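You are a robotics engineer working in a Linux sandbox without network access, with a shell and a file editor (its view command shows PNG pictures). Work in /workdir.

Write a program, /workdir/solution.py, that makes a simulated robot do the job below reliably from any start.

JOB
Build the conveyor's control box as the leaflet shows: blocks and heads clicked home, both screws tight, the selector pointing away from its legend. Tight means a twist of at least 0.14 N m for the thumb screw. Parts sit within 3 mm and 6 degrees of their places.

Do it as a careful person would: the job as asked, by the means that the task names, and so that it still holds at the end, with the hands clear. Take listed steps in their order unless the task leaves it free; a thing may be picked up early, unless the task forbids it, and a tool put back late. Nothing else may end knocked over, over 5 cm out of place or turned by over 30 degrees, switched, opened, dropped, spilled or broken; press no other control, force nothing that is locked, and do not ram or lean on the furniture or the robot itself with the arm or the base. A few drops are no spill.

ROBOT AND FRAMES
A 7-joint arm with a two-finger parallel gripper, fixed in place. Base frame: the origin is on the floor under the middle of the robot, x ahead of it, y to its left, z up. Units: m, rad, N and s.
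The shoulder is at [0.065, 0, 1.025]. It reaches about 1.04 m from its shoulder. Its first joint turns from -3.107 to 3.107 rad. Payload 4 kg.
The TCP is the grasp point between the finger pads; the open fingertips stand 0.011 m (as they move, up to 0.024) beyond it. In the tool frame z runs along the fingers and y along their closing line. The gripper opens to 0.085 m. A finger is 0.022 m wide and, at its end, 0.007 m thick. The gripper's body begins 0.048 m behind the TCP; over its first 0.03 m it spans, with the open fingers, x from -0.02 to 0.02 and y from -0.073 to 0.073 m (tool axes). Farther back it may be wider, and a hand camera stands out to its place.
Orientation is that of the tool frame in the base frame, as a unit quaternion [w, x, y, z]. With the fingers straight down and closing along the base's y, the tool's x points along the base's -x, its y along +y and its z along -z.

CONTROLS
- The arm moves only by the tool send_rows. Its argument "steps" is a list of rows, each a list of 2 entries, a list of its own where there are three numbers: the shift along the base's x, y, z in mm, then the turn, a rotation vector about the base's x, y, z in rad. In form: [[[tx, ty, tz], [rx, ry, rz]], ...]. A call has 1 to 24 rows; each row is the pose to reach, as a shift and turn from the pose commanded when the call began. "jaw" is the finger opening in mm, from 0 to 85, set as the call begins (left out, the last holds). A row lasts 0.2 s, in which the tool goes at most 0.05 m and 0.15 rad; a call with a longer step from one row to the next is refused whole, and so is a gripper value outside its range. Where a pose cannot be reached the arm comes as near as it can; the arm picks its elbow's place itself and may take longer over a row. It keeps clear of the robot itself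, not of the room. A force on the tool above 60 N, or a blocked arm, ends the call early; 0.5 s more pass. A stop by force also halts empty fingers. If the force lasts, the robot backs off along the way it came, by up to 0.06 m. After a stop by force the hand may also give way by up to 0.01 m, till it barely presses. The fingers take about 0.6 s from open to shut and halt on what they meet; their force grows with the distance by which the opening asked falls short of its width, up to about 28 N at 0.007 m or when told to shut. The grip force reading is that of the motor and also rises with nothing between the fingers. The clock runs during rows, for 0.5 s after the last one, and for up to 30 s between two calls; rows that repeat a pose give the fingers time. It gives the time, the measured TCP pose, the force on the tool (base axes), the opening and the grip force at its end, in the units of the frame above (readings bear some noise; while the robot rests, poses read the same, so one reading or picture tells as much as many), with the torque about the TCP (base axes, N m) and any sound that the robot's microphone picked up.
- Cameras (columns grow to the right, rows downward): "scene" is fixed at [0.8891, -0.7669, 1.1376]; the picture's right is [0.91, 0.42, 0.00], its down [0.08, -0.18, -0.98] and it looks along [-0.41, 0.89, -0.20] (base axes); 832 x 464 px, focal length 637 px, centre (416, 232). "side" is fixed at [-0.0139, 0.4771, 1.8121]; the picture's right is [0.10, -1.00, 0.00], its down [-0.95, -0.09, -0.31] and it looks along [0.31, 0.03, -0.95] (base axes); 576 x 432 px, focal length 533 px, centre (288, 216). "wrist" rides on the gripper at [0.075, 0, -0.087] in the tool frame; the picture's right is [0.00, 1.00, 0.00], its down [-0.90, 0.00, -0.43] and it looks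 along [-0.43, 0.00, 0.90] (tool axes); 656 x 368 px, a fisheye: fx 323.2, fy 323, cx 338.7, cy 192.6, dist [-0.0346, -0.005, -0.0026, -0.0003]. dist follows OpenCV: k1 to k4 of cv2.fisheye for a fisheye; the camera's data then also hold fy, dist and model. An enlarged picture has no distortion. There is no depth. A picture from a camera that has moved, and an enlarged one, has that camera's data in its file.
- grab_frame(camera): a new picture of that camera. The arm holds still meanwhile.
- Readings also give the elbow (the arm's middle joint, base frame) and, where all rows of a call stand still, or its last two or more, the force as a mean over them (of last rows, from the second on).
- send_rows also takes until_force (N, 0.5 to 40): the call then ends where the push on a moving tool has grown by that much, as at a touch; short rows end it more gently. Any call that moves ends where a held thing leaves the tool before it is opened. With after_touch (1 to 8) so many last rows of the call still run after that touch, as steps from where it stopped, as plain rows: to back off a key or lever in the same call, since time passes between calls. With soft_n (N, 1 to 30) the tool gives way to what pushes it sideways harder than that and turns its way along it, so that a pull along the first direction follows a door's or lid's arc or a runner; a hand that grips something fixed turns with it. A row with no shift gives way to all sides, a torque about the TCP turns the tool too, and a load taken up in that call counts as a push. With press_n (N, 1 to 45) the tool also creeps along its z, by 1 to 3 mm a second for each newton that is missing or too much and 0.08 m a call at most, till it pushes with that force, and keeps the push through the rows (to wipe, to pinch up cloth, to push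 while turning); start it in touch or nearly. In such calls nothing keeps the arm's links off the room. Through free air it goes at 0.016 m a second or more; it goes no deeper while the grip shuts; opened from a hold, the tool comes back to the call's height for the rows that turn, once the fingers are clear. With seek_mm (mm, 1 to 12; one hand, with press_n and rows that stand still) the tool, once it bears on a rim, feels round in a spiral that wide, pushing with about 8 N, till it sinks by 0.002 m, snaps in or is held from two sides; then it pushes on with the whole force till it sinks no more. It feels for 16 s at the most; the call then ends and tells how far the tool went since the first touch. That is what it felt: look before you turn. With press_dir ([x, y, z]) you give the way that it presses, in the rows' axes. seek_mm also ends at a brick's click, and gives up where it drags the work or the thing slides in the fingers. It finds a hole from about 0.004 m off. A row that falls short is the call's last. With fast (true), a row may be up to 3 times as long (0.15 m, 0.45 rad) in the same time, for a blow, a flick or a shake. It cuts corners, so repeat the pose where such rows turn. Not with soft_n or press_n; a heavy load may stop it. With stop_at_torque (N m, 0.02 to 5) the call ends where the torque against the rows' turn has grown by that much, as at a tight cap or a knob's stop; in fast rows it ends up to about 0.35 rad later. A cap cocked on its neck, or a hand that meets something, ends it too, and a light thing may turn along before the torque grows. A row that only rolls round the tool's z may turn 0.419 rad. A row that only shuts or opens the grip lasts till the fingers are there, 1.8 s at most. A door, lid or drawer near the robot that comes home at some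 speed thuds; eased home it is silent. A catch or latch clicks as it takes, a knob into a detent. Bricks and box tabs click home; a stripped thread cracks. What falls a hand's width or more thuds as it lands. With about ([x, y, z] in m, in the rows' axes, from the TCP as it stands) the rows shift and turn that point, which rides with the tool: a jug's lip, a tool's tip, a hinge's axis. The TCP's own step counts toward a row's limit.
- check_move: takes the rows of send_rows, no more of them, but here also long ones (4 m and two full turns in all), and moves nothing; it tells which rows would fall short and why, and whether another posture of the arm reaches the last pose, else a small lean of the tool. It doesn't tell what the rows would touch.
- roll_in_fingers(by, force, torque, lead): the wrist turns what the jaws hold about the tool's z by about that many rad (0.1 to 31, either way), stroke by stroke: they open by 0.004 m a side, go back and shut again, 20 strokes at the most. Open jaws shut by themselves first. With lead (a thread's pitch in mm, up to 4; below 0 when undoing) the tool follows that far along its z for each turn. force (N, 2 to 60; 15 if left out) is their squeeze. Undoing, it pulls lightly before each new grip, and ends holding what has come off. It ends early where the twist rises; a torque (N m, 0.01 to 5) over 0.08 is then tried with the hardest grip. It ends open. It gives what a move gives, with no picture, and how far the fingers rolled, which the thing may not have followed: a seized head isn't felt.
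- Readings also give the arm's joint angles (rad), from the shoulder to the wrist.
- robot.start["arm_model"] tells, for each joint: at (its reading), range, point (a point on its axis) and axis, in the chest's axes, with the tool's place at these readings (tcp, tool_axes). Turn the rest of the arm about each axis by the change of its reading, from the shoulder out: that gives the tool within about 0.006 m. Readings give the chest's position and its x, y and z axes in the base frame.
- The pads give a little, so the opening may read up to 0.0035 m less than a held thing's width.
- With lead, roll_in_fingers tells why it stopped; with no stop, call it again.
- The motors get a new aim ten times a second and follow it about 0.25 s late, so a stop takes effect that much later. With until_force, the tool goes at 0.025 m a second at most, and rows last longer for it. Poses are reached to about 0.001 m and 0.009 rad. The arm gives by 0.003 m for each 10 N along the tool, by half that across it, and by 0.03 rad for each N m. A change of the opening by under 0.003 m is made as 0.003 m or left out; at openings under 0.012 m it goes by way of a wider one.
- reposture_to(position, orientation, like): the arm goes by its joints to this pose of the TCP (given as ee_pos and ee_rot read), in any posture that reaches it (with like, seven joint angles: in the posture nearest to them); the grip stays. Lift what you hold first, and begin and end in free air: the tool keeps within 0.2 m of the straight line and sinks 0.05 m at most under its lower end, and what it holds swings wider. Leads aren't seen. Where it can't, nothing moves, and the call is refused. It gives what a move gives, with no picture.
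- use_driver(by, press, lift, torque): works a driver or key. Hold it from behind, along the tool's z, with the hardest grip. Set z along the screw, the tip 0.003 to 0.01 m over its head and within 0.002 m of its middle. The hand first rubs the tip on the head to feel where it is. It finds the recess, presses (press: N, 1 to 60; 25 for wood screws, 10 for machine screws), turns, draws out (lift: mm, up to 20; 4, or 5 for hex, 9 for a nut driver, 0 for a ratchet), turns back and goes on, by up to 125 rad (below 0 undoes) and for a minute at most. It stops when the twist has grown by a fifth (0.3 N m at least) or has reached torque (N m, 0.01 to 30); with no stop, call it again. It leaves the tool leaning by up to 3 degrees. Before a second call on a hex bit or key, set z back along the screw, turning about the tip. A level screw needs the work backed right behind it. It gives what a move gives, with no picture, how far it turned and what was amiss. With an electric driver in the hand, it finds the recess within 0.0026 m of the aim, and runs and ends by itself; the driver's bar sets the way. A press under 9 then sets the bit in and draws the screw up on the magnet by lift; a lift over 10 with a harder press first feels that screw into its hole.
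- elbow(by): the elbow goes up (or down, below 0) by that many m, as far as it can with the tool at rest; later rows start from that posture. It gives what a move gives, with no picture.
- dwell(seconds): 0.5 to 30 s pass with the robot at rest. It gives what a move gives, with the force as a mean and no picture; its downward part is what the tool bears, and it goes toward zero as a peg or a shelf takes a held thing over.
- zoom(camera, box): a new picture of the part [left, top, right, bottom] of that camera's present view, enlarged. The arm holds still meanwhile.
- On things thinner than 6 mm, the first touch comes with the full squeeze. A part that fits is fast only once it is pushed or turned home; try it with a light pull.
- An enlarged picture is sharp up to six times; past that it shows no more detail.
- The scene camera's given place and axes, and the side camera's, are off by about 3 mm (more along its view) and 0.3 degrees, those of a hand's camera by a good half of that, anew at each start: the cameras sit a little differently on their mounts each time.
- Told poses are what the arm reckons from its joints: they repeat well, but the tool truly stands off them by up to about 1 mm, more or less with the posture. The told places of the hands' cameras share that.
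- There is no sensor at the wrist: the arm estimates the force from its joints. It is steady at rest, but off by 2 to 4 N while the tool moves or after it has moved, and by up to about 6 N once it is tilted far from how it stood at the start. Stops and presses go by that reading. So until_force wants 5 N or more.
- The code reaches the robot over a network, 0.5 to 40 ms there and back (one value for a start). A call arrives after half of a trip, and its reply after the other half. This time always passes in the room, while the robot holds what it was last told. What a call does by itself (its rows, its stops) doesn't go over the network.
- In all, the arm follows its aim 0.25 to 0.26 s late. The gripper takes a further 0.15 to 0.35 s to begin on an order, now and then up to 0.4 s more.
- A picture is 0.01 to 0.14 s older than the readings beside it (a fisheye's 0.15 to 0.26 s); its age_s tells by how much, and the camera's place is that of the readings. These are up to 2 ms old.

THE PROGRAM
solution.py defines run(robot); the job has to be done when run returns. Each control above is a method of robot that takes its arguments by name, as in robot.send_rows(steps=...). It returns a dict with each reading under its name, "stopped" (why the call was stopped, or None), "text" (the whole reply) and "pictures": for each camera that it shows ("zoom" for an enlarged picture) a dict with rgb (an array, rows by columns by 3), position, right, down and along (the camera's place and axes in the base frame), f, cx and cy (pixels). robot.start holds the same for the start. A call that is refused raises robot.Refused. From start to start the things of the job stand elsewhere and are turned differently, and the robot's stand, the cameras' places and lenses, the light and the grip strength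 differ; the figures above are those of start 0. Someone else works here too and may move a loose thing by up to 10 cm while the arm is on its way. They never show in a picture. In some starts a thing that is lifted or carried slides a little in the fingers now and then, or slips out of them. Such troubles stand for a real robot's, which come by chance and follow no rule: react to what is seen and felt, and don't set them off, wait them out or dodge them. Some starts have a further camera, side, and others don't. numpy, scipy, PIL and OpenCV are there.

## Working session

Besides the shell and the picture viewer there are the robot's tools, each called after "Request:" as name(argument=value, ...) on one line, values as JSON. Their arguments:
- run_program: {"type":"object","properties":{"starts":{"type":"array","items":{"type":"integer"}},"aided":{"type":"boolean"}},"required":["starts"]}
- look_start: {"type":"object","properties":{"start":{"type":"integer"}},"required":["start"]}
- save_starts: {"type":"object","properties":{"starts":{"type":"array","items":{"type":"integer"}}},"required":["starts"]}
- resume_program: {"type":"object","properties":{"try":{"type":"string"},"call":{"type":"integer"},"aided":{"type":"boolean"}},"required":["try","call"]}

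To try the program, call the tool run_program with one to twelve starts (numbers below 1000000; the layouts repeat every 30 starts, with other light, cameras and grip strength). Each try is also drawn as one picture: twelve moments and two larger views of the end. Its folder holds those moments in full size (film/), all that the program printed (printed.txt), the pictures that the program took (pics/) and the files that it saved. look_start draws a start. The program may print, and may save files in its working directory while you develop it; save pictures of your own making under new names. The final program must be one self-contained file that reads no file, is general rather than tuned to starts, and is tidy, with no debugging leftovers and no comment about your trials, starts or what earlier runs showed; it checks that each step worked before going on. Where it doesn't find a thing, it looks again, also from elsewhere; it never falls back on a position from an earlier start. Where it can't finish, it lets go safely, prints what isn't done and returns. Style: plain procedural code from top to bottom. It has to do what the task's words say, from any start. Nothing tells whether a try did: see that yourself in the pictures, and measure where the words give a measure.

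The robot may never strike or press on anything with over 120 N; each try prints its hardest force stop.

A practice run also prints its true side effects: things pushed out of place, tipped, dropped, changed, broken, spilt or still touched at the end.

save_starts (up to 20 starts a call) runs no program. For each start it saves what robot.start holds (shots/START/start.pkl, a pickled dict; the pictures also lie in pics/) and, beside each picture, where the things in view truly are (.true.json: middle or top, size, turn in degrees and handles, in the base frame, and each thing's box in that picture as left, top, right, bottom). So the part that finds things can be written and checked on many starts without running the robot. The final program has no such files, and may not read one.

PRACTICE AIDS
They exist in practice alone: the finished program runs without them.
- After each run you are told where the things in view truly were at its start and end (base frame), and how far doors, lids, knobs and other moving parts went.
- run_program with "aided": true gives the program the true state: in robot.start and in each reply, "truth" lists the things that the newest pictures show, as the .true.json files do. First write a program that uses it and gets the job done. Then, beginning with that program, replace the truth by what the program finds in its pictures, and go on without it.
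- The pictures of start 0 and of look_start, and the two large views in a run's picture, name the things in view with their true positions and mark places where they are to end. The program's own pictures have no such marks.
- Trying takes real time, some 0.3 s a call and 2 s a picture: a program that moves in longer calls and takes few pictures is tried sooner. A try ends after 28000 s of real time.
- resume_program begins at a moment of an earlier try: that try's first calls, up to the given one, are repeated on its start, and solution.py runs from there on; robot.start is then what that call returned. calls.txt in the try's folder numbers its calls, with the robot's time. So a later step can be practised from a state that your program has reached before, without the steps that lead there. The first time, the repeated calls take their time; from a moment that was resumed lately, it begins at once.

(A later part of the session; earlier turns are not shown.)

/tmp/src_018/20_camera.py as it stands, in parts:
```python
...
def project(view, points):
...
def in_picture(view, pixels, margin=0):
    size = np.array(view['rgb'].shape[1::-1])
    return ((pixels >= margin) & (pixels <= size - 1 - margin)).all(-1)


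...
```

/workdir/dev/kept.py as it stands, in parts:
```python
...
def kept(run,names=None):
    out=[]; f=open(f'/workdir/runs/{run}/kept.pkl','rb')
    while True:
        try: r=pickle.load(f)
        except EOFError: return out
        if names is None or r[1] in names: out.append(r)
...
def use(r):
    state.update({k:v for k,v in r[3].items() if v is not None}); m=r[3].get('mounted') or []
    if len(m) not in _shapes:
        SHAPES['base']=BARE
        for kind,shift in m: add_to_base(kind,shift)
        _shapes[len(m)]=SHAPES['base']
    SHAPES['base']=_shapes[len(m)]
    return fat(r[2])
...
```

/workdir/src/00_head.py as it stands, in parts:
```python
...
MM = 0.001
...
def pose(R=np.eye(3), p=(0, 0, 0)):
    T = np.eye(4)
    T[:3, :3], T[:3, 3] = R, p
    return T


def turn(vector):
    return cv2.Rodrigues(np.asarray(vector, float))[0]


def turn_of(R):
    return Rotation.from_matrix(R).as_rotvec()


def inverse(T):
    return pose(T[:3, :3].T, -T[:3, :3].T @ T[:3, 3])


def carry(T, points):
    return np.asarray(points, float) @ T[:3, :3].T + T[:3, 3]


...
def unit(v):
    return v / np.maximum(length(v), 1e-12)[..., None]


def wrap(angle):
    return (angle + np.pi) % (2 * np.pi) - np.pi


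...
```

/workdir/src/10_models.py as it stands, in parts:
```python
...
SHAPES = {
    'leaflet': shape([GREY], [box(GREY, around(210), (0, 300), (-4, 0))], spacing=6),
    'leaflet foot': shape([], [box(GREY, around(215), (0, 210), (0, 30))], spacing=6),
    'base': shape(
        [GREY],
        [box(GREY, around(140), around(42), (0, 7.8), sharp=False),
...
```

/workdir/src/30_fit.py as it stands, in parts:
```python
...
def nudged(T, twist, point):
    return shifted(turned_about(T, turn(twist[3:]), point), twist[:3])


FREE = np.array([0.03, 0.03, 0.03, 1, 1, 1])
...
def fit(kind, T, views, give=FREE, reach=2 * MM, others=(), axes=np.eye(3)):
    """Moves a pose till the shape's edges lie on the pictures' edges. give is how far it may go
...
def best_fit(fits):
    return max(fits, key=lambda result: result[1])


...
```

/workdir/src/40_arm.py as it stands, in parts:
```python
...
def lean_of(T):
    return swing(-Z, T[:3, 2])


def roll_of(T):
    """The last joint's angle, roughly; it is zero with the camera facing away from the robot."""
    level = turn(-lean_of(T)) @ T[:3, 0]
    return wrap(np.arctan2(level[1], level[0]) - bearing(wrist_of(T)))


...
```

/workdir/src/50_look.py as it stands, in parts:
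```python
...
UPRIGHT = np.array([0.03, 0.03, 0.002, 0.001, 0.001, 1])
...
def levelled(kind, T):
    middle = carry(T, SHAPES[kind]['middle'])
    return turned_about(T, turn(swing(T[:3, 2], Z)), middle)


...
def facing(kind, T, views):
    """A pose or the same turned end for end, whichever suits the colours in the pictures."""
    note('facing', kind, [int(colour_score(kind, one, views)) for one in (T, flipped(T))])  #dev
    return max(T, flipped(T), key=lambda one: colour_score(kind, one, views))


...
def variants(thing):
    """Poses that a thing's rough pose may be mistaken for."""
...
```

View /tmp/a.png

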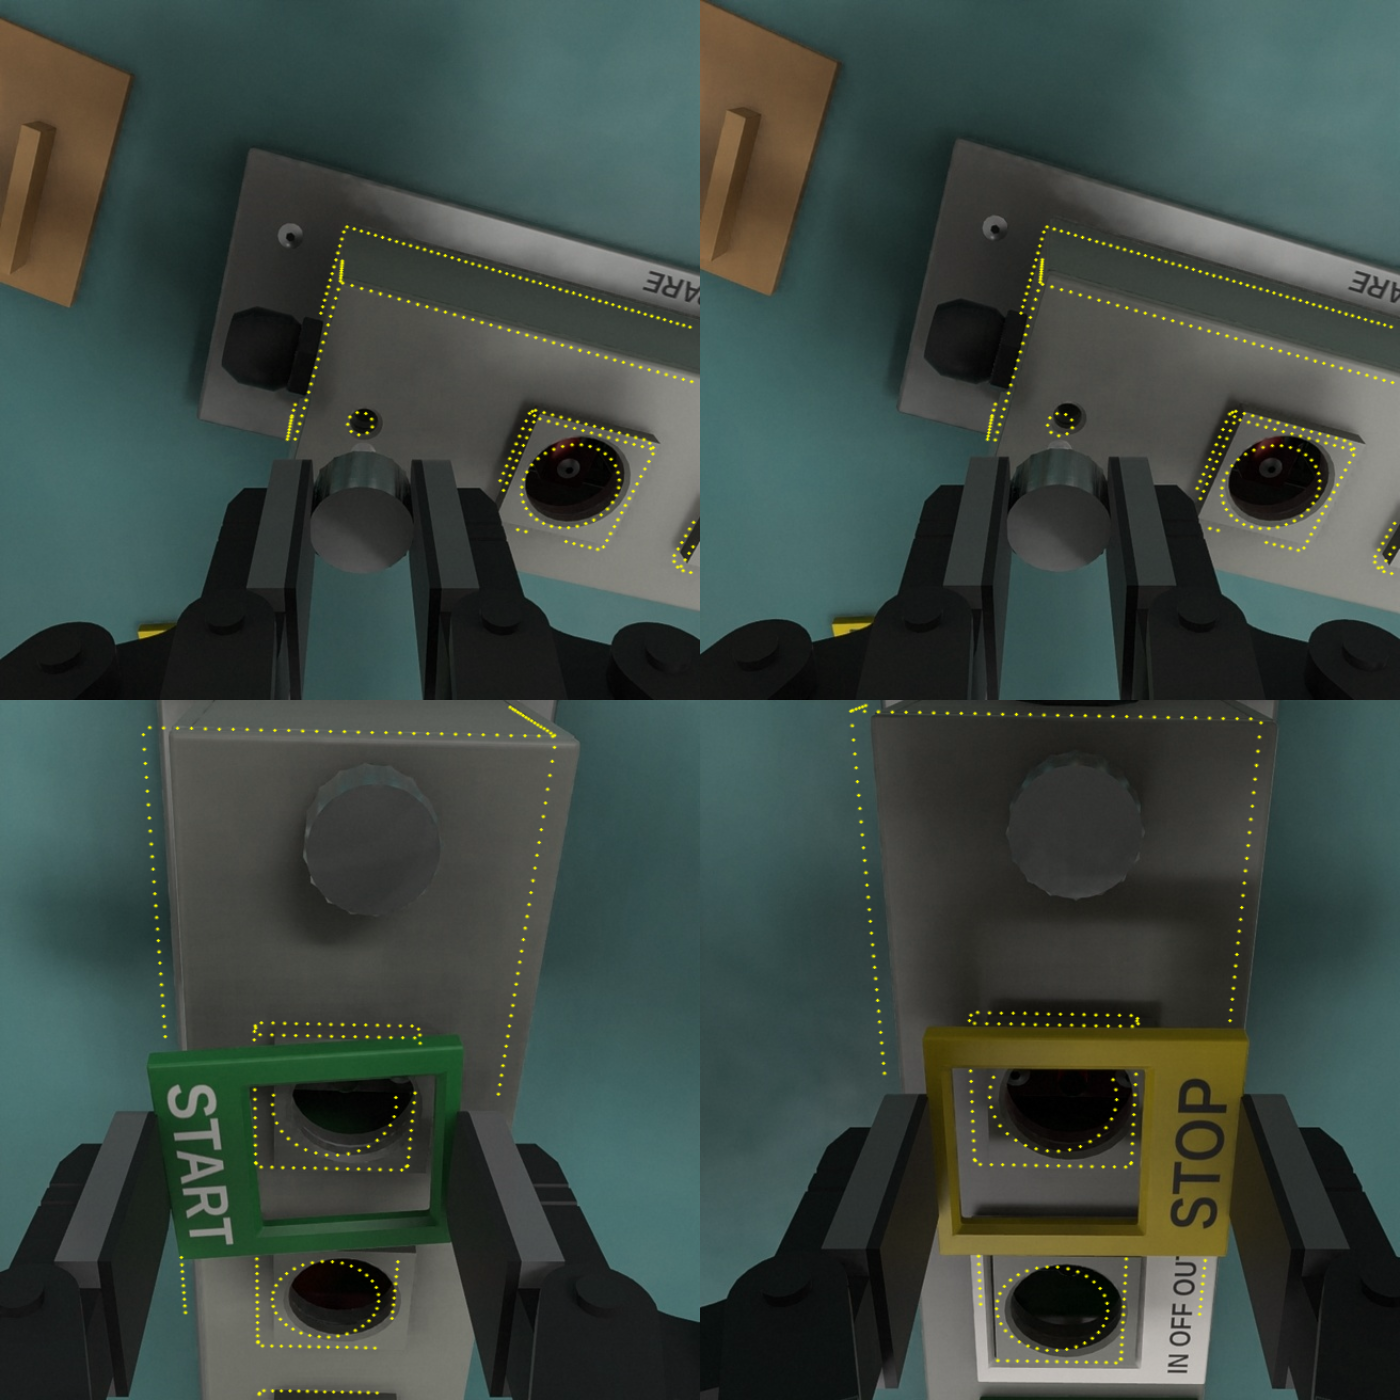

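```bash
cd /workdir; f=runs/019_start5/log.txt; grep "calibrated\| base \|identify cover\|====" $f | grep -v survey | cut -c1-110 | tail -62; grep -h calibrated runs/019*/log.txt
```

```text
136 ==== step 3 green block real 789 s cpu 123 s clock 282.1
148 base [-0.24 -0.24] 0.01 0.8
155 ==== step 4 red block real 825 s cpu 127 s clock 315.5
167 base [ 0.   -0.63] -0.19 0.83
177 ==== step 5 red block real 870 s cpu 131 s clock 352.4
190 base [ 0.08 -0.44] -0.22 0.7
200 ==== step 6 terminal block real 911 s cpu 135 s clock 393.3
220 base [-0.2  -0.31] -0.11 0.64
228 ==== step 7 cover real 956 s cpu 139 s clock 440.8
232 identify cover [655.7 316.5 739.7] yaw 137.5 tilt 0.0 0.64
244 base [2.13 1.88] 0.29 0.66
262 identify cover [386.2 493.6 752.6] yaw 142.4 tilt 0.0 0.56
266 identify base [386.1 493.9 740.5] yaw 142.3 tilt 0.0 0.56
266 ==== step 8 screw real 1039 s cpu 153 s clock 508.1
282 base [-0.26  0.28] -0.48 0.37
291 base [-0.27  0.32] -0.23 0.41
293 base [0.27 0.07] 0.42 0.67
334 base [-0.14  0.28] -0.48 0.38
344 base [0.09 0.2 ] -0.3 0.56
344 ==== step 9 screw real 1236 s cpu 167 s clock 706.3
357 base [-0.26 -0.09] -0.16 0.28
357 MISHAP the base has been moved
370 identify base [385.4 493.3 739.6] yaw 142.4 tilt 0.0 0.65
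388 base [-0.31 -0.43] -0.9 0.22
388 MISHAP the base has been moved
401 identify base [386.9 494.4 740.7] yaw 142.3 tilt 1.1 0.61
413 base [-0.23 -0.61] -0.78 0.37
419 base [-0.05 -0.34] -0.02 0.44
422 base [0.17 0.1 ] 0.37 0.46
470 base [ 0.26 -0.24] 0.41 0.56
477 base [0.39 0.57] 0.44 0.73
477 ==== step 10 green plate real 1600 s cpu 203 s clock 1010.1
497 base [0.02 0.  ] 0.04 0.28
497 MISHAP the base has been moved
510 identify base [385.7 493.4 740.1] yaw 142.6 tilt 1.0 0.59
527 base [-0.02  0.45] -0.41 0.32
527 MISHAP the base has been moved
540 identify base [385.2 493.  740.4] yaw 142.5 tilt 0.0 0.57
554 base [0.26 0.03] -0.01 0.35
563 base [-0.16  0.96] -0.52 0.5
563 ==== step 11 white plate real 1883 s cpu 253 s clock 1203.5
578 base [0.13 0.23] 0.47 0.66
580 base [-0.03 -0.15] 0.13 0.69
582 base [-0.03 -0.09] 0.01 0.63
589 base [-0.18  0.59] -0.36 0.57
596 base [0.15 0.3 ] 0.26 0.62
627 base [0.1  0.42] 0.24 0.64
636 base [ 0.04 -0.01] 0.09 0.76
636 ==== step 12 yellow plate real 2216 s cpu 279 s clock 1378.5
651 base [-0.19 -0.63] -0.96 0.33
651 MISHAP the base has been moved
664 identify base [384.3 491.5 740.2] yaw 143.1 tilt 0.0 0.59
682 base [-0.17 -0.6 ] -0.87 0.45
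689 base [ 0.06 -0.34] 0.29 0.66
689 ==== step 13 button head real 2333 s cpu 299 s clock 1477.2
700 identify base [384.2 492.  740.4] yaw 142.9 tilt 0.0 0.64
720 base [-0.45 -0.01] -0.56 0.44
727 ==== step 14 selector head real 2476 s cpu 334 s clock 1572.0
739 base [0.1  0.59] 0.18 0.63
746 ==== step 15 mushroom head real 2535 s cpu 344 s clock 1614.9
758 base [-0.14 -0.32] -0.51 0.45
767 ==== step 16 end real 2603 s cpu 352 s clock 1657.4
44 calibrated [389.  477.1 740.2] yaw 45.5 tilt 0.0 0.68 [ 0.51 -0.99  2.31] [ 0.94  2.8  -6.58]
45 calibrated [594.8 118.2 740. ] yaw -94.1 tilt 0.0 0.77 [-0.54  0.77 -1.84] [-0.89  0.9   2.66]
44 calibrated [311.1 517.  740.3] yaw 131.3 tilt 0.0 0.74 [-0.69  1.88  0.14] [ 1.12 -3.02  0.19]
45 calibrated [330.1 423.2 740.1] yaw -47.4 tilt 0.0 0.74 [1.32 0.36 2.39] [-1.72  3.66 -9.1 ]
45 calibrated [443.4 354.2 740.1] yaw -44.9 tilt 0.0 0.74 [ 0.61  0.22 -0.74] [ 0.25  1.13 -1.93]
47 calibrated [459.3  49.2 740.2] yaw -90.3 tilt 0.0 0.8 [ 0.89  1.55 -1.47] [-2.5   0.35 -9.26]
41 calibrated [505.6 568.3 739.7] yaw -53.9 tilt 0.0 0.7 [1.76 0.01 1.58] [-2.44 -0.31 -5.01]
44 calibrated [420.5 531.3 740. ] yaw 141.9 tilt 0.1 0.71 [ 0.89 -0.44 -1.57] [-1.01 -6.69  2.06]
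45 calibrated [397.4 413.4 740. ] yaw -134.1 tilt 0.0 0.78 [-1.39  0.71  0.27] [-0.41 -1.42 -1.06]
45 calibrated [320.8 471.9 740.2] yaw -125.5 tilt 0.0 0.71 [ 0.93  0.03 -1.77] [-0.48  1.72  0.28]
44 calibrated [386.4 493.2 740.4] yaw 142.5 tilt 0.0 0.65 [-0.33  1.29 -1.63] [  6.51   1.08 -18.68]
44 calibrated [438.5 466.4 740.4] yaw 38.1 tilt 0.0 0.7 [-0.52 -1.16  3.32] [-1.53 -2.84  8.4 ]
```

```bash
cd /workdir; export OPENBLAS_NUM_THREADS=1; cat > dev/cal1.py <<'E'
exec(open('dev/kept.py').read())
import glob
out={}
for d in sorted(glob.glob('runs/019*')):
    run=d[5:]; R=kept(run,['calibrate','inspect']); r=[x for x in R if x[1]=='calibrate'][-1]; views,base=use(r)
    E=[x for x in R if x[1]=='inspect'][0][3]['mount_error']
    for v in views: v['camera']=v['told']@E
    fits=[fit('base',T,views,UPRIGHT*(1,1,5,1,1,1),5*MM) for T in variants(base)[:3]]
    T=facing('base',levelled('base',best_fit(fits)[0]),views); T=fit('base',T,views,UPRIGHT,MM)[0]
    sights=[]; marks=SHAPES['base']['points'][::25]
    for v in views:
        F,sh=best_fit([fit('base',T@pose(p=(x*MM,y*MM,0)),[v],FREE*(1,1,0.1,0.01,0.01,1),1.5*MM) for x,y in ((0,0),(2,0),(-2,0),(0,2),(0,-2))])
        pts=carry(F,marks); shown=in_picture(v,project(v,pts))
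        sights.append((v['told'],marks[shown],carry(inverse(v['camera']),pts[shown]),sh,inverse(v['camera'])@F,v['tool']))
    out[run]=(T,E,sights)
pickle.dump(out,open('/tmp/cal.pkl','wb'))
E
python3 dev/cal1.py >/dev/null; cat > /tmp/t.py <<'E'
exec(open('dev/kept.py').read())
import json
np.set_printoptions(precision=1,suppress=True,linewidth=200)
out=pickle.load(open('/tmp/cal.pkl','rb'))
T,E,S=out['019_start5']
for told,m,seen,sh,C,tl in S:
    F=told@C; d=inverse(T)@F; eye=carry(inverse(T),told[:3,3])
    print(round(sh,2),len(m),'eye',eye*1000,'roll',roll_of(tl).round(1),'lean',lean_of(tl).round(2)*57,'d',d[:3,3]*1000,turn_of(d[:3,:3])*1000)
print(open('shots/5/pics/000_wrist.true.json').read()[:400])
E
python3 /tmp/t.py
```

```text
0.68 61 eye [-156.6  -10.7  285.6] roll -1.8 lean [ 3.4 18.2 -0. ] d [ 2.2  1.  -0.8] [  1.1  -7.5 -19.7]
0.76 61 eye [ -6.7  88.2 316.1] roll -2.4 lean [  0.6 -16.    0. ] d [ 1.9  0.1 -1.3] [ -0.6  -7.1 -16. ]
0.75 59 eye [-37.6 -40.7 211.6] roll -0.7 lean [ 0.6  1.7 -0. ] d [-0.2  1.3 -1.6] [  4.7  -2.  -18.2]
0.82 61 eye [ 36.   43.2 210.5] roll -1.1 lean [  7.4 -31.9   0. ] d [-0.5  0.2 -1.5] [  4.8  -0.1 -19.6]
0.76 61 eye [ 63.5 -58.6 316.1] roll 0.7 lean [-1.7 -1.7  0. ] d [-2.3  0.  -1.5] [  0.4   8.3 -18.4]
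0.81 61 eye [-68.1  58.4 315.9] roll 1.1 lean [31.9  5.1 -0. ] d [-0.6  0.2 -2.7] [  3.8   4.4 -17.6]
0.8 59 eye [ 53.6   2.7 210.9] roll 2.0 lean [-8.   1.1  0. ] d [-0.6 -1.1 -1.6] [ -7.1   5.9 -17.6]
0.79 61 eye [-57.3  -5.4 210.8] roll 2.4 lean [10.3 29.6 -0. ] d [ 0.7 -0.9 -2.2] [ -3.4   2.3 -19. ]
{"time_s": 0.0, "things": [{"name": "control box base", "centre": [0.387, 0.494, 0.771], "size": [0.28, 0.084, 0.062], "yaw": 141.0, "tilt": 0, "foot_top_z": [0.74, 0.802], "box": [505, -22, 660, 177]}, {"name": "control box cover", "centre": [0.649, 0.324, 0.769], "size": [0.242, 0.06, 0.058], "yaw": 136.0, "tilt": 0, "foot_top_z": [0.74, 0.798], "box": [417, 188, 554, 316]}, {"name": "green lege
```

```bash
cd /workdir; export OPENBLAS_NUM_THREADS=1; cat > /tmp/t.py <<'E'
exec(open('dev/kept.py').read())
import json
np.set_printoptions(precision=1,suppress=True,linewidth=200)
out=pickle.load(open('/tmp/cal.pkl','rb'))
def solve(base,S,wt,wr,wz):
    def poses(x): return nudged(base, np.r_[x[:3], 0, 0, x[3]], base[:3, 3]), pose(turn(x[7:]), x[4:7])
    def misses(x,prior=1):
        T,error=poses(x)
        rays=[np.cross(unit(s[2]),carry(inverse(s[0]@error)@T,s[1])).ravel() for s in S]
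        return np.concatenate(rays+[prior*wt*x[4:7],prior*np.array([wr,wr,wz])*x[7:]])/MM
    x=least_squares(misses,np.zeros(10)).x
    return poses(x)+(np.sqrt((misses(x,0)**2).sum()/sum(len(s[1]) for s in S)),)
for w in ((0.1,0.03,0.03),(1.5,0.8,0.8),(1.5,0.8,2),(0.7,0.4,2)):
    errs=[]
    for run,(T,E,S) in out.items():
        s=int(run.split('start')[1])%30; tr=json.load(open(f'shots/{s}/pics/000_scene.true.json'))['things'][0]
        B,e,res=solve(T,S,*w); dy=np.degrees(wrap(np.arctan2(B[1,0],B[0,0])-np.radians(tr['yaw'])))
        errs.append(np.r_[dy,(B[:3,3]-np.r_[tr['centre'][:2],0.74])*1000,res,e[:3,3]*1000,turn_of(e[:3,:3])*1000])
        if w[1]==0.4: print(run,errs[-1])
    print(w,np.sqrt((np.array(errs)**2).mean(0)).round(2).tolist())
E
python3 /tmp/t.py
```

```text
(0.1, 0.03, 0.03) [0.63, 0.82, 0.79, 0.22, 0.26, 0.96, 0.99, 1.79, 2.38, 2.82, 8.02]
(1.5, 0.8, 0.8) [0.29, 0.82, 0.79, 0.24, 0.28, 0.9, 0.9, 1.66, 1.75, 1.8, 0.9]
(1.5, 0.8, 2) [0.26, 0.82, 0.79, 0.24, 0.29, 0.9, 0.9, 1.66, 1.75, 1.83, 0.16]
019_start10 [ 0.1 -1.1 -0.   0.   0.4  0.5 -1.   2.2  0.8  1.6 -0.2]
019_start14 [ 0.  -0.2  0.2 -0.2  0.1 -0.5  0.8 -1.8 -0.9  1.2  0. ]
019_start16 [ 0.3 -0.9 -0.1  0.2  0.2 -0.8  1.9  0.1  1.  -2.6 -0. ]
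019_start18 [ 0.   1.1  0.2 -0.   0.3  1.4  0.4  2.3 -1.7  1.7 -0.2]
019_start19 [-0.1  0.4  0.2 -0.2  0.3  0.6  0.2 -0.7  0.1  0.8 -0. ]
019_start2 [ 0.2  0.3 -0.8  0.   0.2  0.8  1.6 -1.4 -2.3 -1.1 -0.1]
019_start25 [-0.2  1.6 -1.7 -0.4  0.3  1.6  0.2  1.5 -1.9 -0.9 -0.2]
019_start26 [ 0.1 -0.5  1.3 -0.1  0.3  0.7 -0.3 -1.5 -0.5 -5.6 -0. ]
019_start28 [-0.1 -0.6 -0.6 -0.1  0.1 -1.4  0.7  0.2 -0.5 -1.6 -0. ]
019_start33 [-0.5  0.8  0.9 -0.1  0.2  0.9  0.  -1.7 -0.3  1.8  0. ]
019_start5 [ 0.5 -0.7 -0.8  0.3  0.4 -0.3  1.2 -1.7  6.3 -2.5 -0.3]
019_start7 [-0.4 -0.5 -0.7  0.4  0.3 -0.5 -1.1  3.3 -1.5 -1.4  0.2]
(0.7, 0.4, 2) [0.26, 0.82, 0.78, 0.21, 0.28, 0.93, 0.97, 1.76, 2.18, 2.26, 0.15]
```

```bash
cd /workdir; for s in 10 19; do f=runs/019_start$s/log.txt; echo "#### $s"; grep -A400 "==== step 11" $f | grep -B400 "==== step 12" | grep -v "survey\|seated?\|elbow" | cut -c1-190; done
```

```text
#### 10
454 ==== step 11 white plate real 1760 s cpu 259 s clock 998.6
458 identify white plate [287.  637.6 746.6] yaw -136.7 tilt 19.9 0.8
458 plan 3.14 width 40/54 lean 0.35 roll 1.25 False
460 before grip [ 0.2   0.44 -0.  ] 0.87
464 table touch [-2.59  3.77] [-0.7, 0.3, -0.9] False
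466 gripped 0.0 22.3 [-0.1, -1.4, 2.2] [-0.77  0.07  1.01]
466 MISHAP the white plate is not in the fingers
475 identify base [388.9 478.4 740.2] yaw 45.7 tilt 0.0 0.58
479 identify white plate [285.6 637.3 744.5] yaw -136.1 tilt 19.7 0.44
479    searched [('white plate', '[288.9 639.9 746.4] yaw -134.4 tilt 19.4', np.float64(0.58), 1080), ('white plate', '[288.6 640.  744.9] yaw -134.6 tilt 13.4', np.float64(0.54), 1013), ('w
479 plan 3.12 width 40/54 lean 0.34 roll 1.28 False
481 before grip [0.31 1.85 0.  ] 0.75
485 table touch [-4.37  1.31] [1.0, -0.3, -0.2] False
487 gripped 0.0 17.8 [0.6, 0.9, 1.5] [0.78 1.29 1.99]
487 MISHAP the white plate is not in the fingers
496 identify base [388.5 478.4 740.2] yaw 45.7 tilt 0.0 0.55
500 identify white plate [290.4 639.8 745.8] yaw -137.5 tilt 19.0 0.2
500    searched [('white plate', '[276.9 627.3 742.6] yaw -138.0 tilt 7.9', np.float64(0.87), 1061), ('white plate', '[276.9 627.4 742.5] yaw -137.9 tilt 7.2', np.float64(0.86), 1061), ('sel
500 plan 1.39 width 47/61 lean 0.14 roll 2.69 False
502 before grip [0.02 0.65 0.  ] 0.83
509 table touch [-1.49  1.41] [-0.3, 2.0, 0.6] True
510 gripped 20.4 28.0 [-2.2, 1.0, 1.9] [-0.64 -0.22  0.2 ]
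510 MISHAP the white plate is not in the fingers
518 identify base [388.8 478.3 739.9] yaw 45.7 tilt 0.0 0.71
544 identify base [388.  478.3 741.1] yaw 45.7 tilt 0.0 0.6
549 identify white plate [290.8 614.7 742.5] yaw -137.2 tilt 8.6 0.83
549 plan 1.24 width 40/54 lean 0.22 roll 1.2 [244.6 516.7 740.2] yaw -137.1 tilt 0.0
551 before grip [0.08 0.37 0.  ] 0.81
559 table touch [-2.72 -0.56] [0.3, -0.7, -0.1] False
560 gripped 40.1 27.9 [0.6, -0.3, 1.6] [ 0.22  0.76 -2.61]
563 in hand [-0.11  0.    0.03] -3.7 0.71 0.71 moved 1.9
567 touch [ 0.42  0.3  -0.71] [0.0, 0.4, -0.1]
574 identify white plate [245.  517.4 741. ] yaw -136.4 tilt 0.0 0.72
574 plan 1.28 width 47/61 lean 0.0 roll 2.67 False
576 before grip [-0.02  0.12 -0.  ] 0.92
580 table touch [-1.66 -0.85] [-0.8, 0.8, 3.2] False
581 gripped 47.3 26.8 [0.4, 0.4, 4.9] [ 1.43  0.56 -1.92]
585 in hand [-0.18 -0.    0.09] -5.4 0.53 0.53 moved 2.0
585 base [ 0.4 -0.6] -0.11 0.63
587 in hand [ 0.04 -0.   -0.23] 0.5 0.47 0.47 moved 0.4
587 base [ 0.03 -0.16] -0.06 0.61
590 touch [ 0.68 -0.32 -0.23] [1.0, 1.0, -0.9]
594 base [-0.02 -0.02] 0.04 0.71
594 seen at [-0. -0. -0.] yaw 0.2 tilt 0.5 0.82
594 ==== step 12 yellow plate real 2563 s cpu 465 s clock 1354.5
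#### 19
540 ==== step 11 white plate real 2016 s cpu 309 s clock 1203.9
543    > [] stopped in row 10: the arm was blocked (hand on something outside); the commanded pose is 
543 find: stopped in row 10: the arm was blocked (hand on something outside); the commanded pose is now the measured one
571 identify base [443.7 355.4 740.1] yaw -45.4 tilt 0.0 0.69
575 identify white plate [216.6 659.7 748.9] yaw 152.4 tilt 28.0 0.85
575 plan 3.82 width 40/54 lean 0.49 roll 2.82 False
577 before grip [ 0.   -0.39 -0.  ] 0.85
582 table touch [1.15 9.72] [-0.9, -0.7, 1.7] True
583 gripped 0.0 27.2 [-0.2, 0.2, 2.0] [-0.17 -0.3   0.06]
583 MISHAP the white plate is not in the fingers
592 identify base [443.9 355.4 739.8] yaw -45.4 tilt 0.0 0.69
596 identify white plate [216.5 659.3 749.8] yaw 146.9 tilt 24.3 0.26
596    searched [('white plate', '[203.7 667.7 746.9] yaw 145.5 tilt 22.4', np.float64(0.89), 1224), ('white plate', '[204.  667.5 745.4] yaw 144.2 tilt 16.0', np.float64(0.61), 1104), ('sel
596 plan 3.32 width 47/61 lean 0.4 roll 1.05 False
598 before grip [0.16 0.27 0.  ] 0.87
604 table touch [-7.9  -0.95] [0.1, -0.4, 2.4] True
605 gripped 0.0 27.4 [-0.4, 0.0, 2.5] [-0.51 -0.32 -1.42]
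605 MISHAP the white plate is not in the fingers
614 identify base [443.8 355.4 740. ] yaw -45.4 tilt 0.0 0.69
618 identify white plate [202.1 665.7 743.9] yaw 143.7 tilt 24.6 0.36
618    searched [('white plate', '[197.5 659.4 742.1] yaw 142.4 tilt 6.1', np.float64(0.9), 1125), ('white plate', '[197.5 659.4 742.1] yaw 142.4 tilt 6.0', np.float64(0.9), 1125), ('white p
618 plan 1.15 width 40/54 lean 0.18 roll -0.49 [147.3 567.2 740.1] yaw 142.5 tilt 0.0
621 before grip [-0.04  0.05  0.  ] 0.88
625 table touch [-2.37 -0.26] [0.4, 0.1, 4.0] False
626 gripped 39.9 33.6 [-1.2, 0.2, 7.0] [-1.52  1.33 -2.12]
629 in hand [-0.09  0.    0.79] -1.2 0.71 0.71 moved 1.4
631 touch [ 0.37  0.52 -0.29] [-0.8, -2.1, 7.3]
639 identify white plate [147.7 567.9 739.9] yaw 141.9 tilt 0.0 0.89
639 plan 1.0 width 47/61 lean 0.0 roll 1.06 False
641 before grip [0.4  0.13 0.  ] 0.93
649 table touch [-0.45 -0.32] [0.0, 0.0, 2.1] True
650 gripped 47.3 33.3 [-0.8, -1.0, 3.9] [ 0.34 -0.02 -0.76]
654 in hand [-0.01 -0.   -0.69] -0.1 0.63 0.63 moved 0.7
654 base [-0.56  0.53] 0.08 0.61
659 touch [-0.71 -0.27  3.01] [-0.4, 0.5, 2.3]
660 pressed {} [-0.71 -0.17  3.11] [-1.5, -0.2, 7.2] 0
661 pressed {'seek_mm': 2} [-0.51 -1.97 -0.09] [-4.8, 1.0, 8.9] 0
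666 base [ 0.43 -0.82] -0.1 0.75
666 seen at [-0.  -0.  -0.9] yaw -0.0 tilt 0.6 0.75
666 ==== step 12 yellow plate real 2484 s cpu 408 s clock 1510.9
```

```bash
cd /workdir; for s in 7 18 26 28; do f=runs/019_start$s/log.txt; echo "#### $s"; grep -v "survey\|seated?\|elbow" $f | grep -B4 -A5 "MISHAP\|find:" | cut -c1-170; done; grep -c "fell short" runs/019*/log.txt; grep -h "   > " runs/019*/log.txt | cut -d' ' -f2- | cut -c1-80 | sed 's/row [0-9]*//' | sort | uniq -c
```

```text
#### 7
177 touch [-0.1   0.55 -1.92] [0.2, -1.4, 3.6]
184 identify red block [211.1 556.3 745.2] yaw -3.5 tilt 89.7 0.8
184 plan 1.72 width 36/50 lean 0.72 roll -1.2 [228.4 551.7 740.4] yaw -15.7 tilt 0.0
187 before grip [-2.03  1.79  0.  ] 0.75
187 MISHAP the red block has been moved
192 identify base [438.5 466.5 740.4] yaw 38.2 tilt 0.0 0.79
196 identify red block [211.1 556.7 746.5] yaw -75.4 tilt 89.7 0.81
196 plan 1.73 width 36/50 lean 0.72 roll -1.2 [228.4 551.7 740.4] yaw -16.2 tilt 0.0
198 before grip [ 0.83  0.21 -0.  ] 0.91
203 gripped 36.0 44.1 [-0.3, 0.8, -0.2] [-0.21  0.14  0.37]
--
414 before grip [ 0.01  0.34 -0.  ] 0.82
417 gripped 18.7 44.6 [-0.5, 0.6, 2.3] [ 0.18 -0.07  0.21]
420 in hand [ 0.35 -0.   -0.03] 1.4 0.5 0.5 moved 0.5
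420 base [-0.12  0.33] 0.6 0.31
420 MISHAP the base has been moved
422 in hand [-0.19 -0.   -0.7 ] -1.4 0.51 0.51 moved 0.9
424 touch [-0.05  0.15  0.18] [0.5, -0.2, 1.5]
432 identify base [438.3 466.9 740.3] yaw 38.1 tilt 0.0 0.63
436 identify screw [292.3 525.4 740. ] yaw -112.5 tilt 0.0 0.8
436 plan 0.18 width 18/32 lean 0.0 roll 0.02 False
#### 18
100 plan 0.18 width 36/50 lean 0.0 roll 0.72 False
102 before grip [ 0.42 -0.26 -0.  ] 0.85
109 gripped 36.0 43.5 [-0.2, 0.6, -0.1] [0.2  0.19 0.02]
111    > [] stopped in row 13: the held thing left the tool; the commanded pose is now the measured on
111 MISHAP stopped in row 13: the held thing left the tool; the commanded pose is now the measured one
120 identify base [330.4 423.1 740.1] yaw -47.5 tilt 0.0 0.76
124 identify green block [269.8 467.  738.8] yaw 134.5 tilt 0.0 0.2
124    searched [('green block', '[269.8 467.  738.8] yaw 134.5 tilt 0.0', np.float64(0.2), 194)]
124 find: the green block is not where it was
128 identify green block [-52.5 723.6 740.5] yaw 97.5 tilt 0.0 0.81
128 plan 0.28 width 36/50 lean 0.07 roll -0.03 False
130 before grip [ 0.46 -0.12 -0.  ] 0.86
133 gripped 36.0 43.5 [-1.4, 0.1, -0.5] [-0.61  0.1   0.26]
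136 in hand [-0.04  0.    1.62] 0.3 0.68 0.68 moved 1.7
--
591 in hand [-0.02 -0.    0.97] -0.6 0.44 0.44 moved 1.2
591 base [-0.03 -0.72] -0.47 0.51
596    > [] stopped in row 4: the held thing left the tool; the commanded pose is now the measured one
596 touch [-1.35 -1.01  7.37] [1.8, 0.6, 2.5]
596 MISHAP the yellow plate is not in the fingers
606 identify base [332.  424.1 739.9] yaw -48.2 tilt 0.0 0.26
633 identify base [334.8 426.1 739.9] yaw -46.2 tilt 0.0 0.64
637 identify yellow plate [367.6 391.6 805.9] yaw -46.5 tilt 0.0 0.91
637 ==== step 13 button head real 2249 s cpu 317 s clock 1381.2
641 identify button head [443.7  99.1 740.9] yaw 85.3 tilt 0.0 0.76
#### 26
419 ==== step 10 green plate real 1372 s cpu 148 s clock 903.3
423 identify green plate [ 17. 649. 740.] yaw 156.4 tilt 0.0 0.81
423 plan 1.56 width 40/54 lean 0.0 roll -0.47 False
425 before grip [-0.79 -0.8  -0.  ] 0.12
425 MISHAP the green plate has been moved
430 identify base [420.7 532.4 739.9] yaw 141.9 tilt 0.0 0.66
434 identify green plate [ 20.7 653.7 743.2] yaw -111.2 tilt 0.0 0.13
434    searched [('green plate', '[-33.5 649.1 742.2] yaw 158.8 tilt 0.0', np.float64(0.82), 449), ('green plate', '[-32.9 649.5 748.7] yaw 157.0 tilt 27.7', np.float64(0
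439 identify green plate [-33.6 649.3 739.6] yaw 158.8 tilt 0.0 0.82
439 plan 1.0 width 47/61 lean 0.0 roll 1.06 False
#### 28
214 plan 0.41 width 60/74 lean 0.0 roll 2.65 False
217 before grip [ 0.02  0.23 -0.  ] 0.77
220 gripped 60.2 34.5 [0.1, -1.4, 1.8] [-0.06  0.07  0.59]
222    > [] stopped in row 13: the held thing left the tool; the commanded pose is now the measured on
222 MISHAP stopped in row 13: the held thing left the tool; the commanded pose is now the measured one
231 identify base [397.4 413.7 739.8] yaw -134.1 tilt 0.0 0.77
235 identify cover [601.1 262.8 740.8] yaw -70.8 tilt 1.2 0.08
235 facing cover [5035, 5303]
235 find: the cover is not where it was
261 identify base [397.6 413.5 740. ] yaw -134.1 tilt 0.0 0.72
265 identify cover [626.3 272.6 740.1] yaw 119.5 tilt 0.0 0.72
265 facing cover [16062, 16380]
269 identify cover [626.3 272.9 739.9] yaw -60.5 tilt 0.0 0.73
269 facing cover [16418, 16395]
runs/019_start10/log.txt:0
runs/019_start14/log.txt:0
runs/019_start16/log.txt:0
runs/019_start18/log.txt:0
runs/019_start19/log.txt:0
runs/019_start2/log.txt:0
runs/019_start25/log.txt:0
runs/019_start26/log.txt:0
runs/019_start28/log.txt:0
runs/019_start33/log.txt:0
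runs/019_start5/log.txt:0
runs/019_start7/log.txt:0
      6    > ['heard: snap'] stopped in : it sank and bears again, or is held from 
      2    > [] stopped in : it sank and bears again, or is held from two sides; th
      1    > [] stopped in : the arm was blocked (hand on something outside); the 
      2    > [] stopped in : the arm was blocked (hand on something outside); the c
      1    > [] stopped in : the force on the tool passed its limit at 60 N (the re
      3    > [] stopped in : the held thing left the tool; the commanded pose is n
      4    > [] stopped in : the held thing left the tool; the commanded pose is no
     22    > [] the twist at the wrist rose to the torque asked for
```

```bash
cd /workdir; grep -H "blocked" runs/019*/trace.txt | cut -c1-200; grep -v "seated?\|elbow\|before\|in hand\| base \[" runs/019_start18/log.txt | sed -n '18,42p' | cut -c1-190; grep -h "facing cover" runs/01[89]*/log.txt | python3 -c "
import sys,re
print([ (lambda a:(a[0]-a[1]))(eval(l[l.index('['):])) for l in sys.stdin])"; cat src/35_find.py
```

```text
runs/019_start19/trace.txt:208 send_rows 11 {'jaw': 85.0} [0.0828, 0.6769, 0.8433] [-1.4, 1.5, 1.7] 0.0848 [1.854, 1.145, 0.525, 0.703, -0.103, 1.374, -1.536] [] stopped in row 8: the arm was blocked 
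runs/019_start19/trace.txt:543 send_rows 11 {'jaw': 85.0} [0.1456, 0.672, 0.835] [-0.1, -0.3, 1.6] 0.0848 [1.733, 1.22, 0.218, 0.585, 0.342, 1.484, -1.765] [] stopped in row 10: the arm was blocked (h
runs/019_start2/trace.txt:398 send_rows 11 {'jaw': 85.0} [0.3817, 0.5235, 0.84] [0.4, 1.7, 2.3] 0.0847 [1.414, 0.998, 0.365, 1.079, 0.202, 1.185, -1.754] [] stopped in row 9: the arm was blocked (hand
100 plan 0.18 width 36/50 lean 0.0 roll 0.72 False
109 gripped 36.0 43.5 [-0.2, 0.6, -0.1] [0.2  0.19 0.02]
111    > [] stopped in row 13: the held thing left the tool; the commanded pose is now the measured on
111 MISHAP stopped in row 13: the held thing left the tool; the commanded pose is now the measured one
124 identify green block [269.8 467.  738.8] yaw 134.5 tilt 0.0 0.2
124    searched [('green block', '[269.8 467.  738.8] yaw 134.5 tilt 0.0', np.float64(0.2), 194)]
124 find: the green block is not where it was
128 identify green block [-52.5 723.6 740.5] yaw 97.5 tilt 0.0 0.81
128 plan 0.28 width 36/50 lean 0.07 roll -0.03 False
133 gripped 36.0 43.5 [-1.4, 0.1, -0.5] [-0.61  0.1   0.26]
141 touch [ 0.53 -0.26 -0.48] [-0.4, -0.2, 1.4]
142 pressed {} [ 0.43 -0.46 -1.78] [-3.7, -7.7, 24.1] 1
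146 ==== step 3 green block real 784 s cpu 114 s clock 331.6
168 survey [('leaflet', '[465.6 594.9 746.7] yaw -35.4 tilt 60.0', 63988), ('base', '[330.8 422.7 739.3] yaw -47.9 tilt 0.0', 23041), ('cover', '[681.3 284.8 739.8] yaw 101.9 tilt 0.0', 1213
176 identify green block [224.3 524.9 746.5] yaw 160.1 tilt 90.7 0.81
176 plan 1.71 width 36/50 lean 0.72 roll 1.02 [115.3 521.4 740.1] yaw -27.7 tilt 0.0
185 gripped 36.4 43.7 [1.5, -3.2, -0.2] [-0.06  0.26 -0.01]
191 touch [-0.21  0.12  0.24] [-3.8, 0.7, 0.3]
198 identify green block [115.4 521.5 740.3] yaw -27.4 tilt 0.0 0.85
198 plan 0.21 width 36/50 lean 0.0 roll 1.2 False
207 gripped 36.0 43.3 [0.9, 0.8, -0.1] [-0.07 -0.14  0.01]
215 touch [0.1  0.59 1.31] [0.3, 0.1, 0.4]
216 pressed {} [-0.4   0.39 -0.09] [-3.6, -6.1, 23.5] 1
220 ==== step 4 red block real 1038 s cpu 166 s clock 482.7
225 identify red block [272.5 825.1 739.7] yaw 171.0 tilt 0.0 0.87
[308, 257, -410, 414, 6, 284, 183, 232, 395, 376, 244, 107, 281, -280, 125, 294, 195, 328, 125, 429, 356, 189, 208, 318, 280, 344, 103, 335, 147, 350, 210, 280, 402, -389, 402, -268, -318, 23, 297, 388, 216, 439, 396, 371, 205]


# ---------------------------------------------------------------- finding things by their colours

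# How much a pixel's label (column) speaks for a solid of some colour (row) in front of it.
EVIDENCE = np.array([
    # grey dark green  red  blue yellow wood metal  mat known blind
    [1.0, 0.4, -0.3, -0.6, -0.4, -0.6, -0.3, 0, -0.8, -0.1, 0],
    [0.6, 1.2, -0.3, -0.6, -0.3, -0.6, -0.3, 0, -0.6, -0.1, 0],
    [0.1, 0.1, 1.3, -0.6, -0.6, -0.3, -0.6, 0, -1.0, -0.1, 0],
    [0.1, 0.1, -0.6, 1.3, -0.6, -0.6, 0.0, 0, -1.0, -0.1, 0],
    [0.1, 0.1, -0.6, -0.6, 1.3, -0.6, -0.6, 0, -1.0, -0.1, 0],
    [0.0, 0.0, 0.0, -0.6, -0.6, 1.3, 0.0, 0, -1.0, -0.1, 0],
    [-0.2, 0.3, -0.3, 0.0, -0.6, 0.2, 1.0, 0, -1.0, -0.1, 0],
    [0.3, 0.3, 0.0, 0.0, 0.0, 0.0, 0.0, 0, 0.0, -0.1, 0]], np.float32)
DICE = np.random.default_rng(0)


def colour_labels(rgb):
    """Each pixel's colour class, judged against the mat's colour so that the light cancels."""
    mat = teal(rgb)
    if mat.mean() > 0.1 or 'mat colour' not in state:
        state['mat colour'] = np.median(rgb[mat], 0)
    level = np.log((cv2.GaussianBlur(np.float32(rgb), (0, 0), 0.7) + 8) / (state['mat colour'] + 8))
    red, blue = level[..., 0] - level[..., 1], level[..., 2] - level[..., 1]
    hue = np.degrees(np.arctan2(blue, red - 0.33))
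    vivid = np.hypot(red - 0.33, blue) > 0.17
    return np.select(
        [blue > 0.17, vivid & (np.abs(hue) < 17), vivid & (hue < 0) & (hue > -70),
         (blue < -0.2) & (hue > -105), (blue < -0.14) & (hue <= -105),
         level.mean(2) < -1.0, red > 0.17],
        [BLUE, RED, WOOD, YELLOW, GREEN, DARK, GREY], MAT).astype(np.uint8)


def silhouette(chart, solids, T, swell):
    mask = np.zeros(chart['labels'].shape, np.uint8)
    for solid in solids:
        corners = solid['middle'] + (solid['corners'] - solid['middle']) * (1 + swell / solid['half'])
        pixels = np.clip(project(chart, carry(T, corners)), -9000, 9000)
        cv2.fillConvexPoly(mask, cv2.convexHull(np.int32(pixels * 4)), 1, shift=2)
    return mask > 0


def chart_of(view):
    """A view as colour labels on a plain pinhole picture, with the hand and the room blanked."""
    fisheye = view['dist'] is not None
    size, focal = ((800, 440), view['focal']) if fisheye else ((328, 328), view['focal'] / 2)
    chart = dict(camera=view['camera'], focal=focal, centre=np.array(size) / 2 - 0.5, dist=None)
    grid = np.stack(np.meshgrid(np.arange(size[0]), np.arange(size[1])), -1)
    local = np.dstack([(grid - chart['centre']) / focal, np.ones(size[::-1])])
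    if fisheye:
        pixels = project(view, carry(view['camera'], local))
        labels = sample(colour_labels(view['rgb']), pixels, cv2.INTER_NEAREST, BLIND)
    else:
        chart['centre'] = (view['centre'] - 0.5) / 2
        labels = colour_labels(cv2.resize(view['rgb'], size, interpolation=cv2.INTER_AREA))
    chart['labels'] = labels
    table, half = state['table']
    mat = box(MAT, around(half[0] / MM - 5), around(half[1] / MM - 5), (-1, 0))
    labels[~silhouette(chart, [mat], table, 0) & ~np.isin(labels, (GREEN, RED, YELLOW))] = BLIND
    labels[silhouette(chart, hand_solids(view['gap']), view['tool'], 2 * MM)] = BLIND
    labels[[0, -1]], labels[:, [0, -1]] = BLIND, BLIND
    return chart


def explain(charts, kind, T):
    """Marks the pixels that a thing accounts for as known."""
    solids = SHAPES[kind]['solids']
    if kind == 'leaflet':
        explain(charts, 'leaflet foot', T @ pose(SHAPES[kind]['rests'][0].T))
    for chart in charts:
        labels = chart['labels']
        for colour in {solid['colour'] for solid in solids}:
            own = [colour, DARK] + ([] if colour == WOOD else [GREY])
            mask = silhouette(chart, [s for s in solids if s['colour'] == colour], T,
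                              2 * MM + 0.025 * SHAPES[kind]['radius'])
            labels[mask & (np.isin(labels, own) | ('leaflet' in kind) & (labels < MAT))] = KNOWN


def scores(kind, turns, places, charts):
    """For many poses of a shape, the area in the charts that speaks for each, in square mm."""
    points, areas, colours = SHAPES[kind]['skin']
    middles = places + turns @ SHAPES[kind]['middle']
    normals = np.float32(unit(areas).T)
    upward, total = np.float32(turns[:, 2]) @ normals, 0
    for chart in charts:
        eye, axes, labels = chart['camera'][:3, 3], chart['camera'][:3, :3], chart['labels']
        sight = np.float32(unit(eye - middles))
        facing_eye = np.maximum(np.einsum('nij,ni->nj', np.float32(turns), sight) @ normals, 0)
        mirrors_room = (colours == METAL) & (2 * facing_eye * upward > sight[:, 2:])
        local = np.float32(axes.T @ turns) @ np.float32(points.T)
        local += np.float32((places - eye) @ axes)[..., None]
        depth = np.maximum(local[:, 2], np.float32(0.01))
        u, v = (np.int32(np.clip(local[:, i] / depth * np.float32(chart['focal'][i])
                                 + np.float32(chart['centre'][i] + 0.5), 0, labels.shape[1 - i] - 1))
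                for i in (0, 1))
        evidence = EVIDENCE.take(np.where(mirrors_room, np.uint8(GREY), colours) * (BLIND + 1)
                                 + labels.take(v * labels.shape[1] + u))
        nearness = (eye[2] - state['z']) / (eye[2] - middles[:, 2])
        total = total + (facing_eye * evidence) @ np.float32(length(areas)) * (nearness / MM) ** 2
    return total / len(charts)


def lowered(kind, turns, middles, lifts):
    """Origins of a shape at these turns, over these places, with its lowest point at these heights."""
    model = SHAPES[kind]
    places = middles - turns @ model['middle']
    places[:, 2] = state['z'] + lifts - (turns[:, 2] @ model['corners'].T).min(1)
    return places


def evolve(kind, turns, middles, lifts, charts, loose):
    """Breeds the best pose from first guesses; only loose ones may tilt and leave the table."""
    radius = SHAPES[kind]['radius']
    for scale in np.r_[np.geomspace(1, 0.07, 14 if loose else 8), 0]:
        places = lowered(kind, turns, middles, lifts)
        values = scores(kind, turns, places, charts) * (1 - lifts / 1.5)
        best = np.argsort(-values)[:20]
        if scale == 0:
            return pose(turns[best[0]], places[best[0]]), values[best[0]]
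        pick = np.tile(best, 12 if loose else 6)
        noise = DICE.normal(size=(len(pick), 6)) * scale * DICE.uniform(0.3, 1, (len(pick), 1))
        noise[:20] = 0
        spin = noise[:, 3:] * (0.35 * loose, 0.35 * loose, 0.35)
        spin[-20:, 2] += DICE.integers(1, 4, 20) * np.pi / 2
        turns = Rotation.from_rotvec(spin).as_matrix() @ turns[pick]
        middles = middles[pick] + noise[:, :3] * 0.2 * radius
        lifts = np.maximum(lifts[pick] + noise[:, 2] * 0.2 * radius * loose, 0)


def search(kind, chart, pixel, charts, loose):
    """Poses that explain the blob at a pixel as a thing of this kind, each with its score: one
    for each way it can rest on the table and, if loose, as many that lean or lie on something."""
    model, results, count = SHAPES[kind], [], 400
    eye, sight = chart['camera'][:3, 3], ray(chart, pixel)
    for free in (False, True)[:1 + loose]:
        for rest in model['rests']:
            tilts = DICE.normal(size=(count, 3)) * (0.25 * free, 0.25 * free, 0)
            spins = np.outer(DICE.uniform(0, 2 * np.pi, count), Z)
            turns = (Rotation.from_rotvec(tilts) * Rotation.from_rotvec(spins)).as_matrix() @ rest
            lifts = DICE.uniform(size=count) ** 3 * 0.08 * free
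            heights = lowered(kind, turns, np.zeros((count, 3)), lifts) + turns @ model['middle']
            middles = eye + np.outer((heights[:, 2] - eye[2]) / sight[2], sight)
            middles += DICE.normal(size=(count, 3)) * 0.3 * model['radius']
            T, value = evolve(kind, turns, middles, lifts, charts, free)
            value *= (0.92 if free else 1) * (1 if T[2, 2] > 0.7 else 0.88)
            results.append(dict(kind=kind, T=T, score=value))
    return results


def blobs(chart):
    """The unexplained patches of a chart: area in square mm, colour, middle pixel and mask."""
    labels = np.where(chart['labels'] == DARK, GREY, chart['labels'])
    for colour in (GREY, GREEN, RED, BLUE, YELLOW, WOOD):
        mask = cv2.morphologyEx(np.uint8(labels == colour), cv2.MORPH_OPEN, np.ones((3, 3), np.uint8))
        _, index, boxes, middles = cv2.connectedComponentsWithStats(mask)
        for i in np.flatnonzero(boxes[1:, 4] > 20) + 1:
            spot, eye = at_height(chart, middles[i], state['z']), chart['camera'][:3, 3]
            slant = ray(chart, middles[i]) @ chart['camera'][:3, 2]
            area = boxes[i, 4] * (length(spot - eye) / chart['focal'][0] / MM) ** 2 * slant ** 3
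            if area > 70:
                yield area, colour, middles[i], (index, i)


def charts_showing(charts, point, most):
    def worth(chart):
        u, v = np.int32(np.clip(project(chart, point + CUBE * 0.012), 0,
                                np.array(chart['labels'].shape[::-1]) - 1)).T
        return (chart['labels'][v, u] != BLIND).mean() / length(chart['camera'][:3, 3] - point)
    return sorted((chart for chart in charts if worth(chart) > 0), key=worth)[::-1][:most]


def is_large(kind):
    return SHAPES[kind]['radius'] > 0.06


def middle_of(thing):
    return carry(thing['T'], SHAPES[thing['kind']]['middle'])


def recognise(views, known, kinds):
    """Finds things of the given kinds among what the known things leave unexplained."""
    charts, found = [chart_of(view) for view in views], []
    for thing in known:
        explain(charts, thing['kind'], thing['T'])
    for _ in range(80):
        patches = [(blob, chart) for chart in charts for blob in blobs(chart)]
        if not patches:
            break
        (area, colour, pixel, (index, i)), chart = max(patches, key=lambda patch: patch[0][0])
        spot, large = at_height(chart, pixel, state['z'] + 0.015), area > 3500
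        taken = [thing for thing in known + found if is_large(thing['kind'])]
        loose = not large and any(
            distance(SHAPES[thing['kind']]['solids'], carry(inverse(thing['T']), [spot]))[0] < 0.04
            for thing in taken)
        near = charts_showing(charts, spot, 6 if large else 4) or [chart]
        results = [result for kind in kinds
                   if colour in SHAPES[kind]['colours'] and is_large(kind) == large
                   and kind not in [thing['kind'] for thing in taken]
                   for result in search(kind, chart, pixel, near, loose)]
        best = max(results, key=lambda result: result['score'], default=None)
        if 'debug' in state: state['debug'](area, colour, spot, results)  #dev
        if best and best['score'] > max(120, 0.15 * area):
            found.append(best)
            explain(charts, best['kind'], best['T'])
        if (chart['labels'][index == i] < MAT).mean() > 0.7:
            chart['labels'][index == i] = KNOWN
    state['charts'] = charts  #dev
    return found
```

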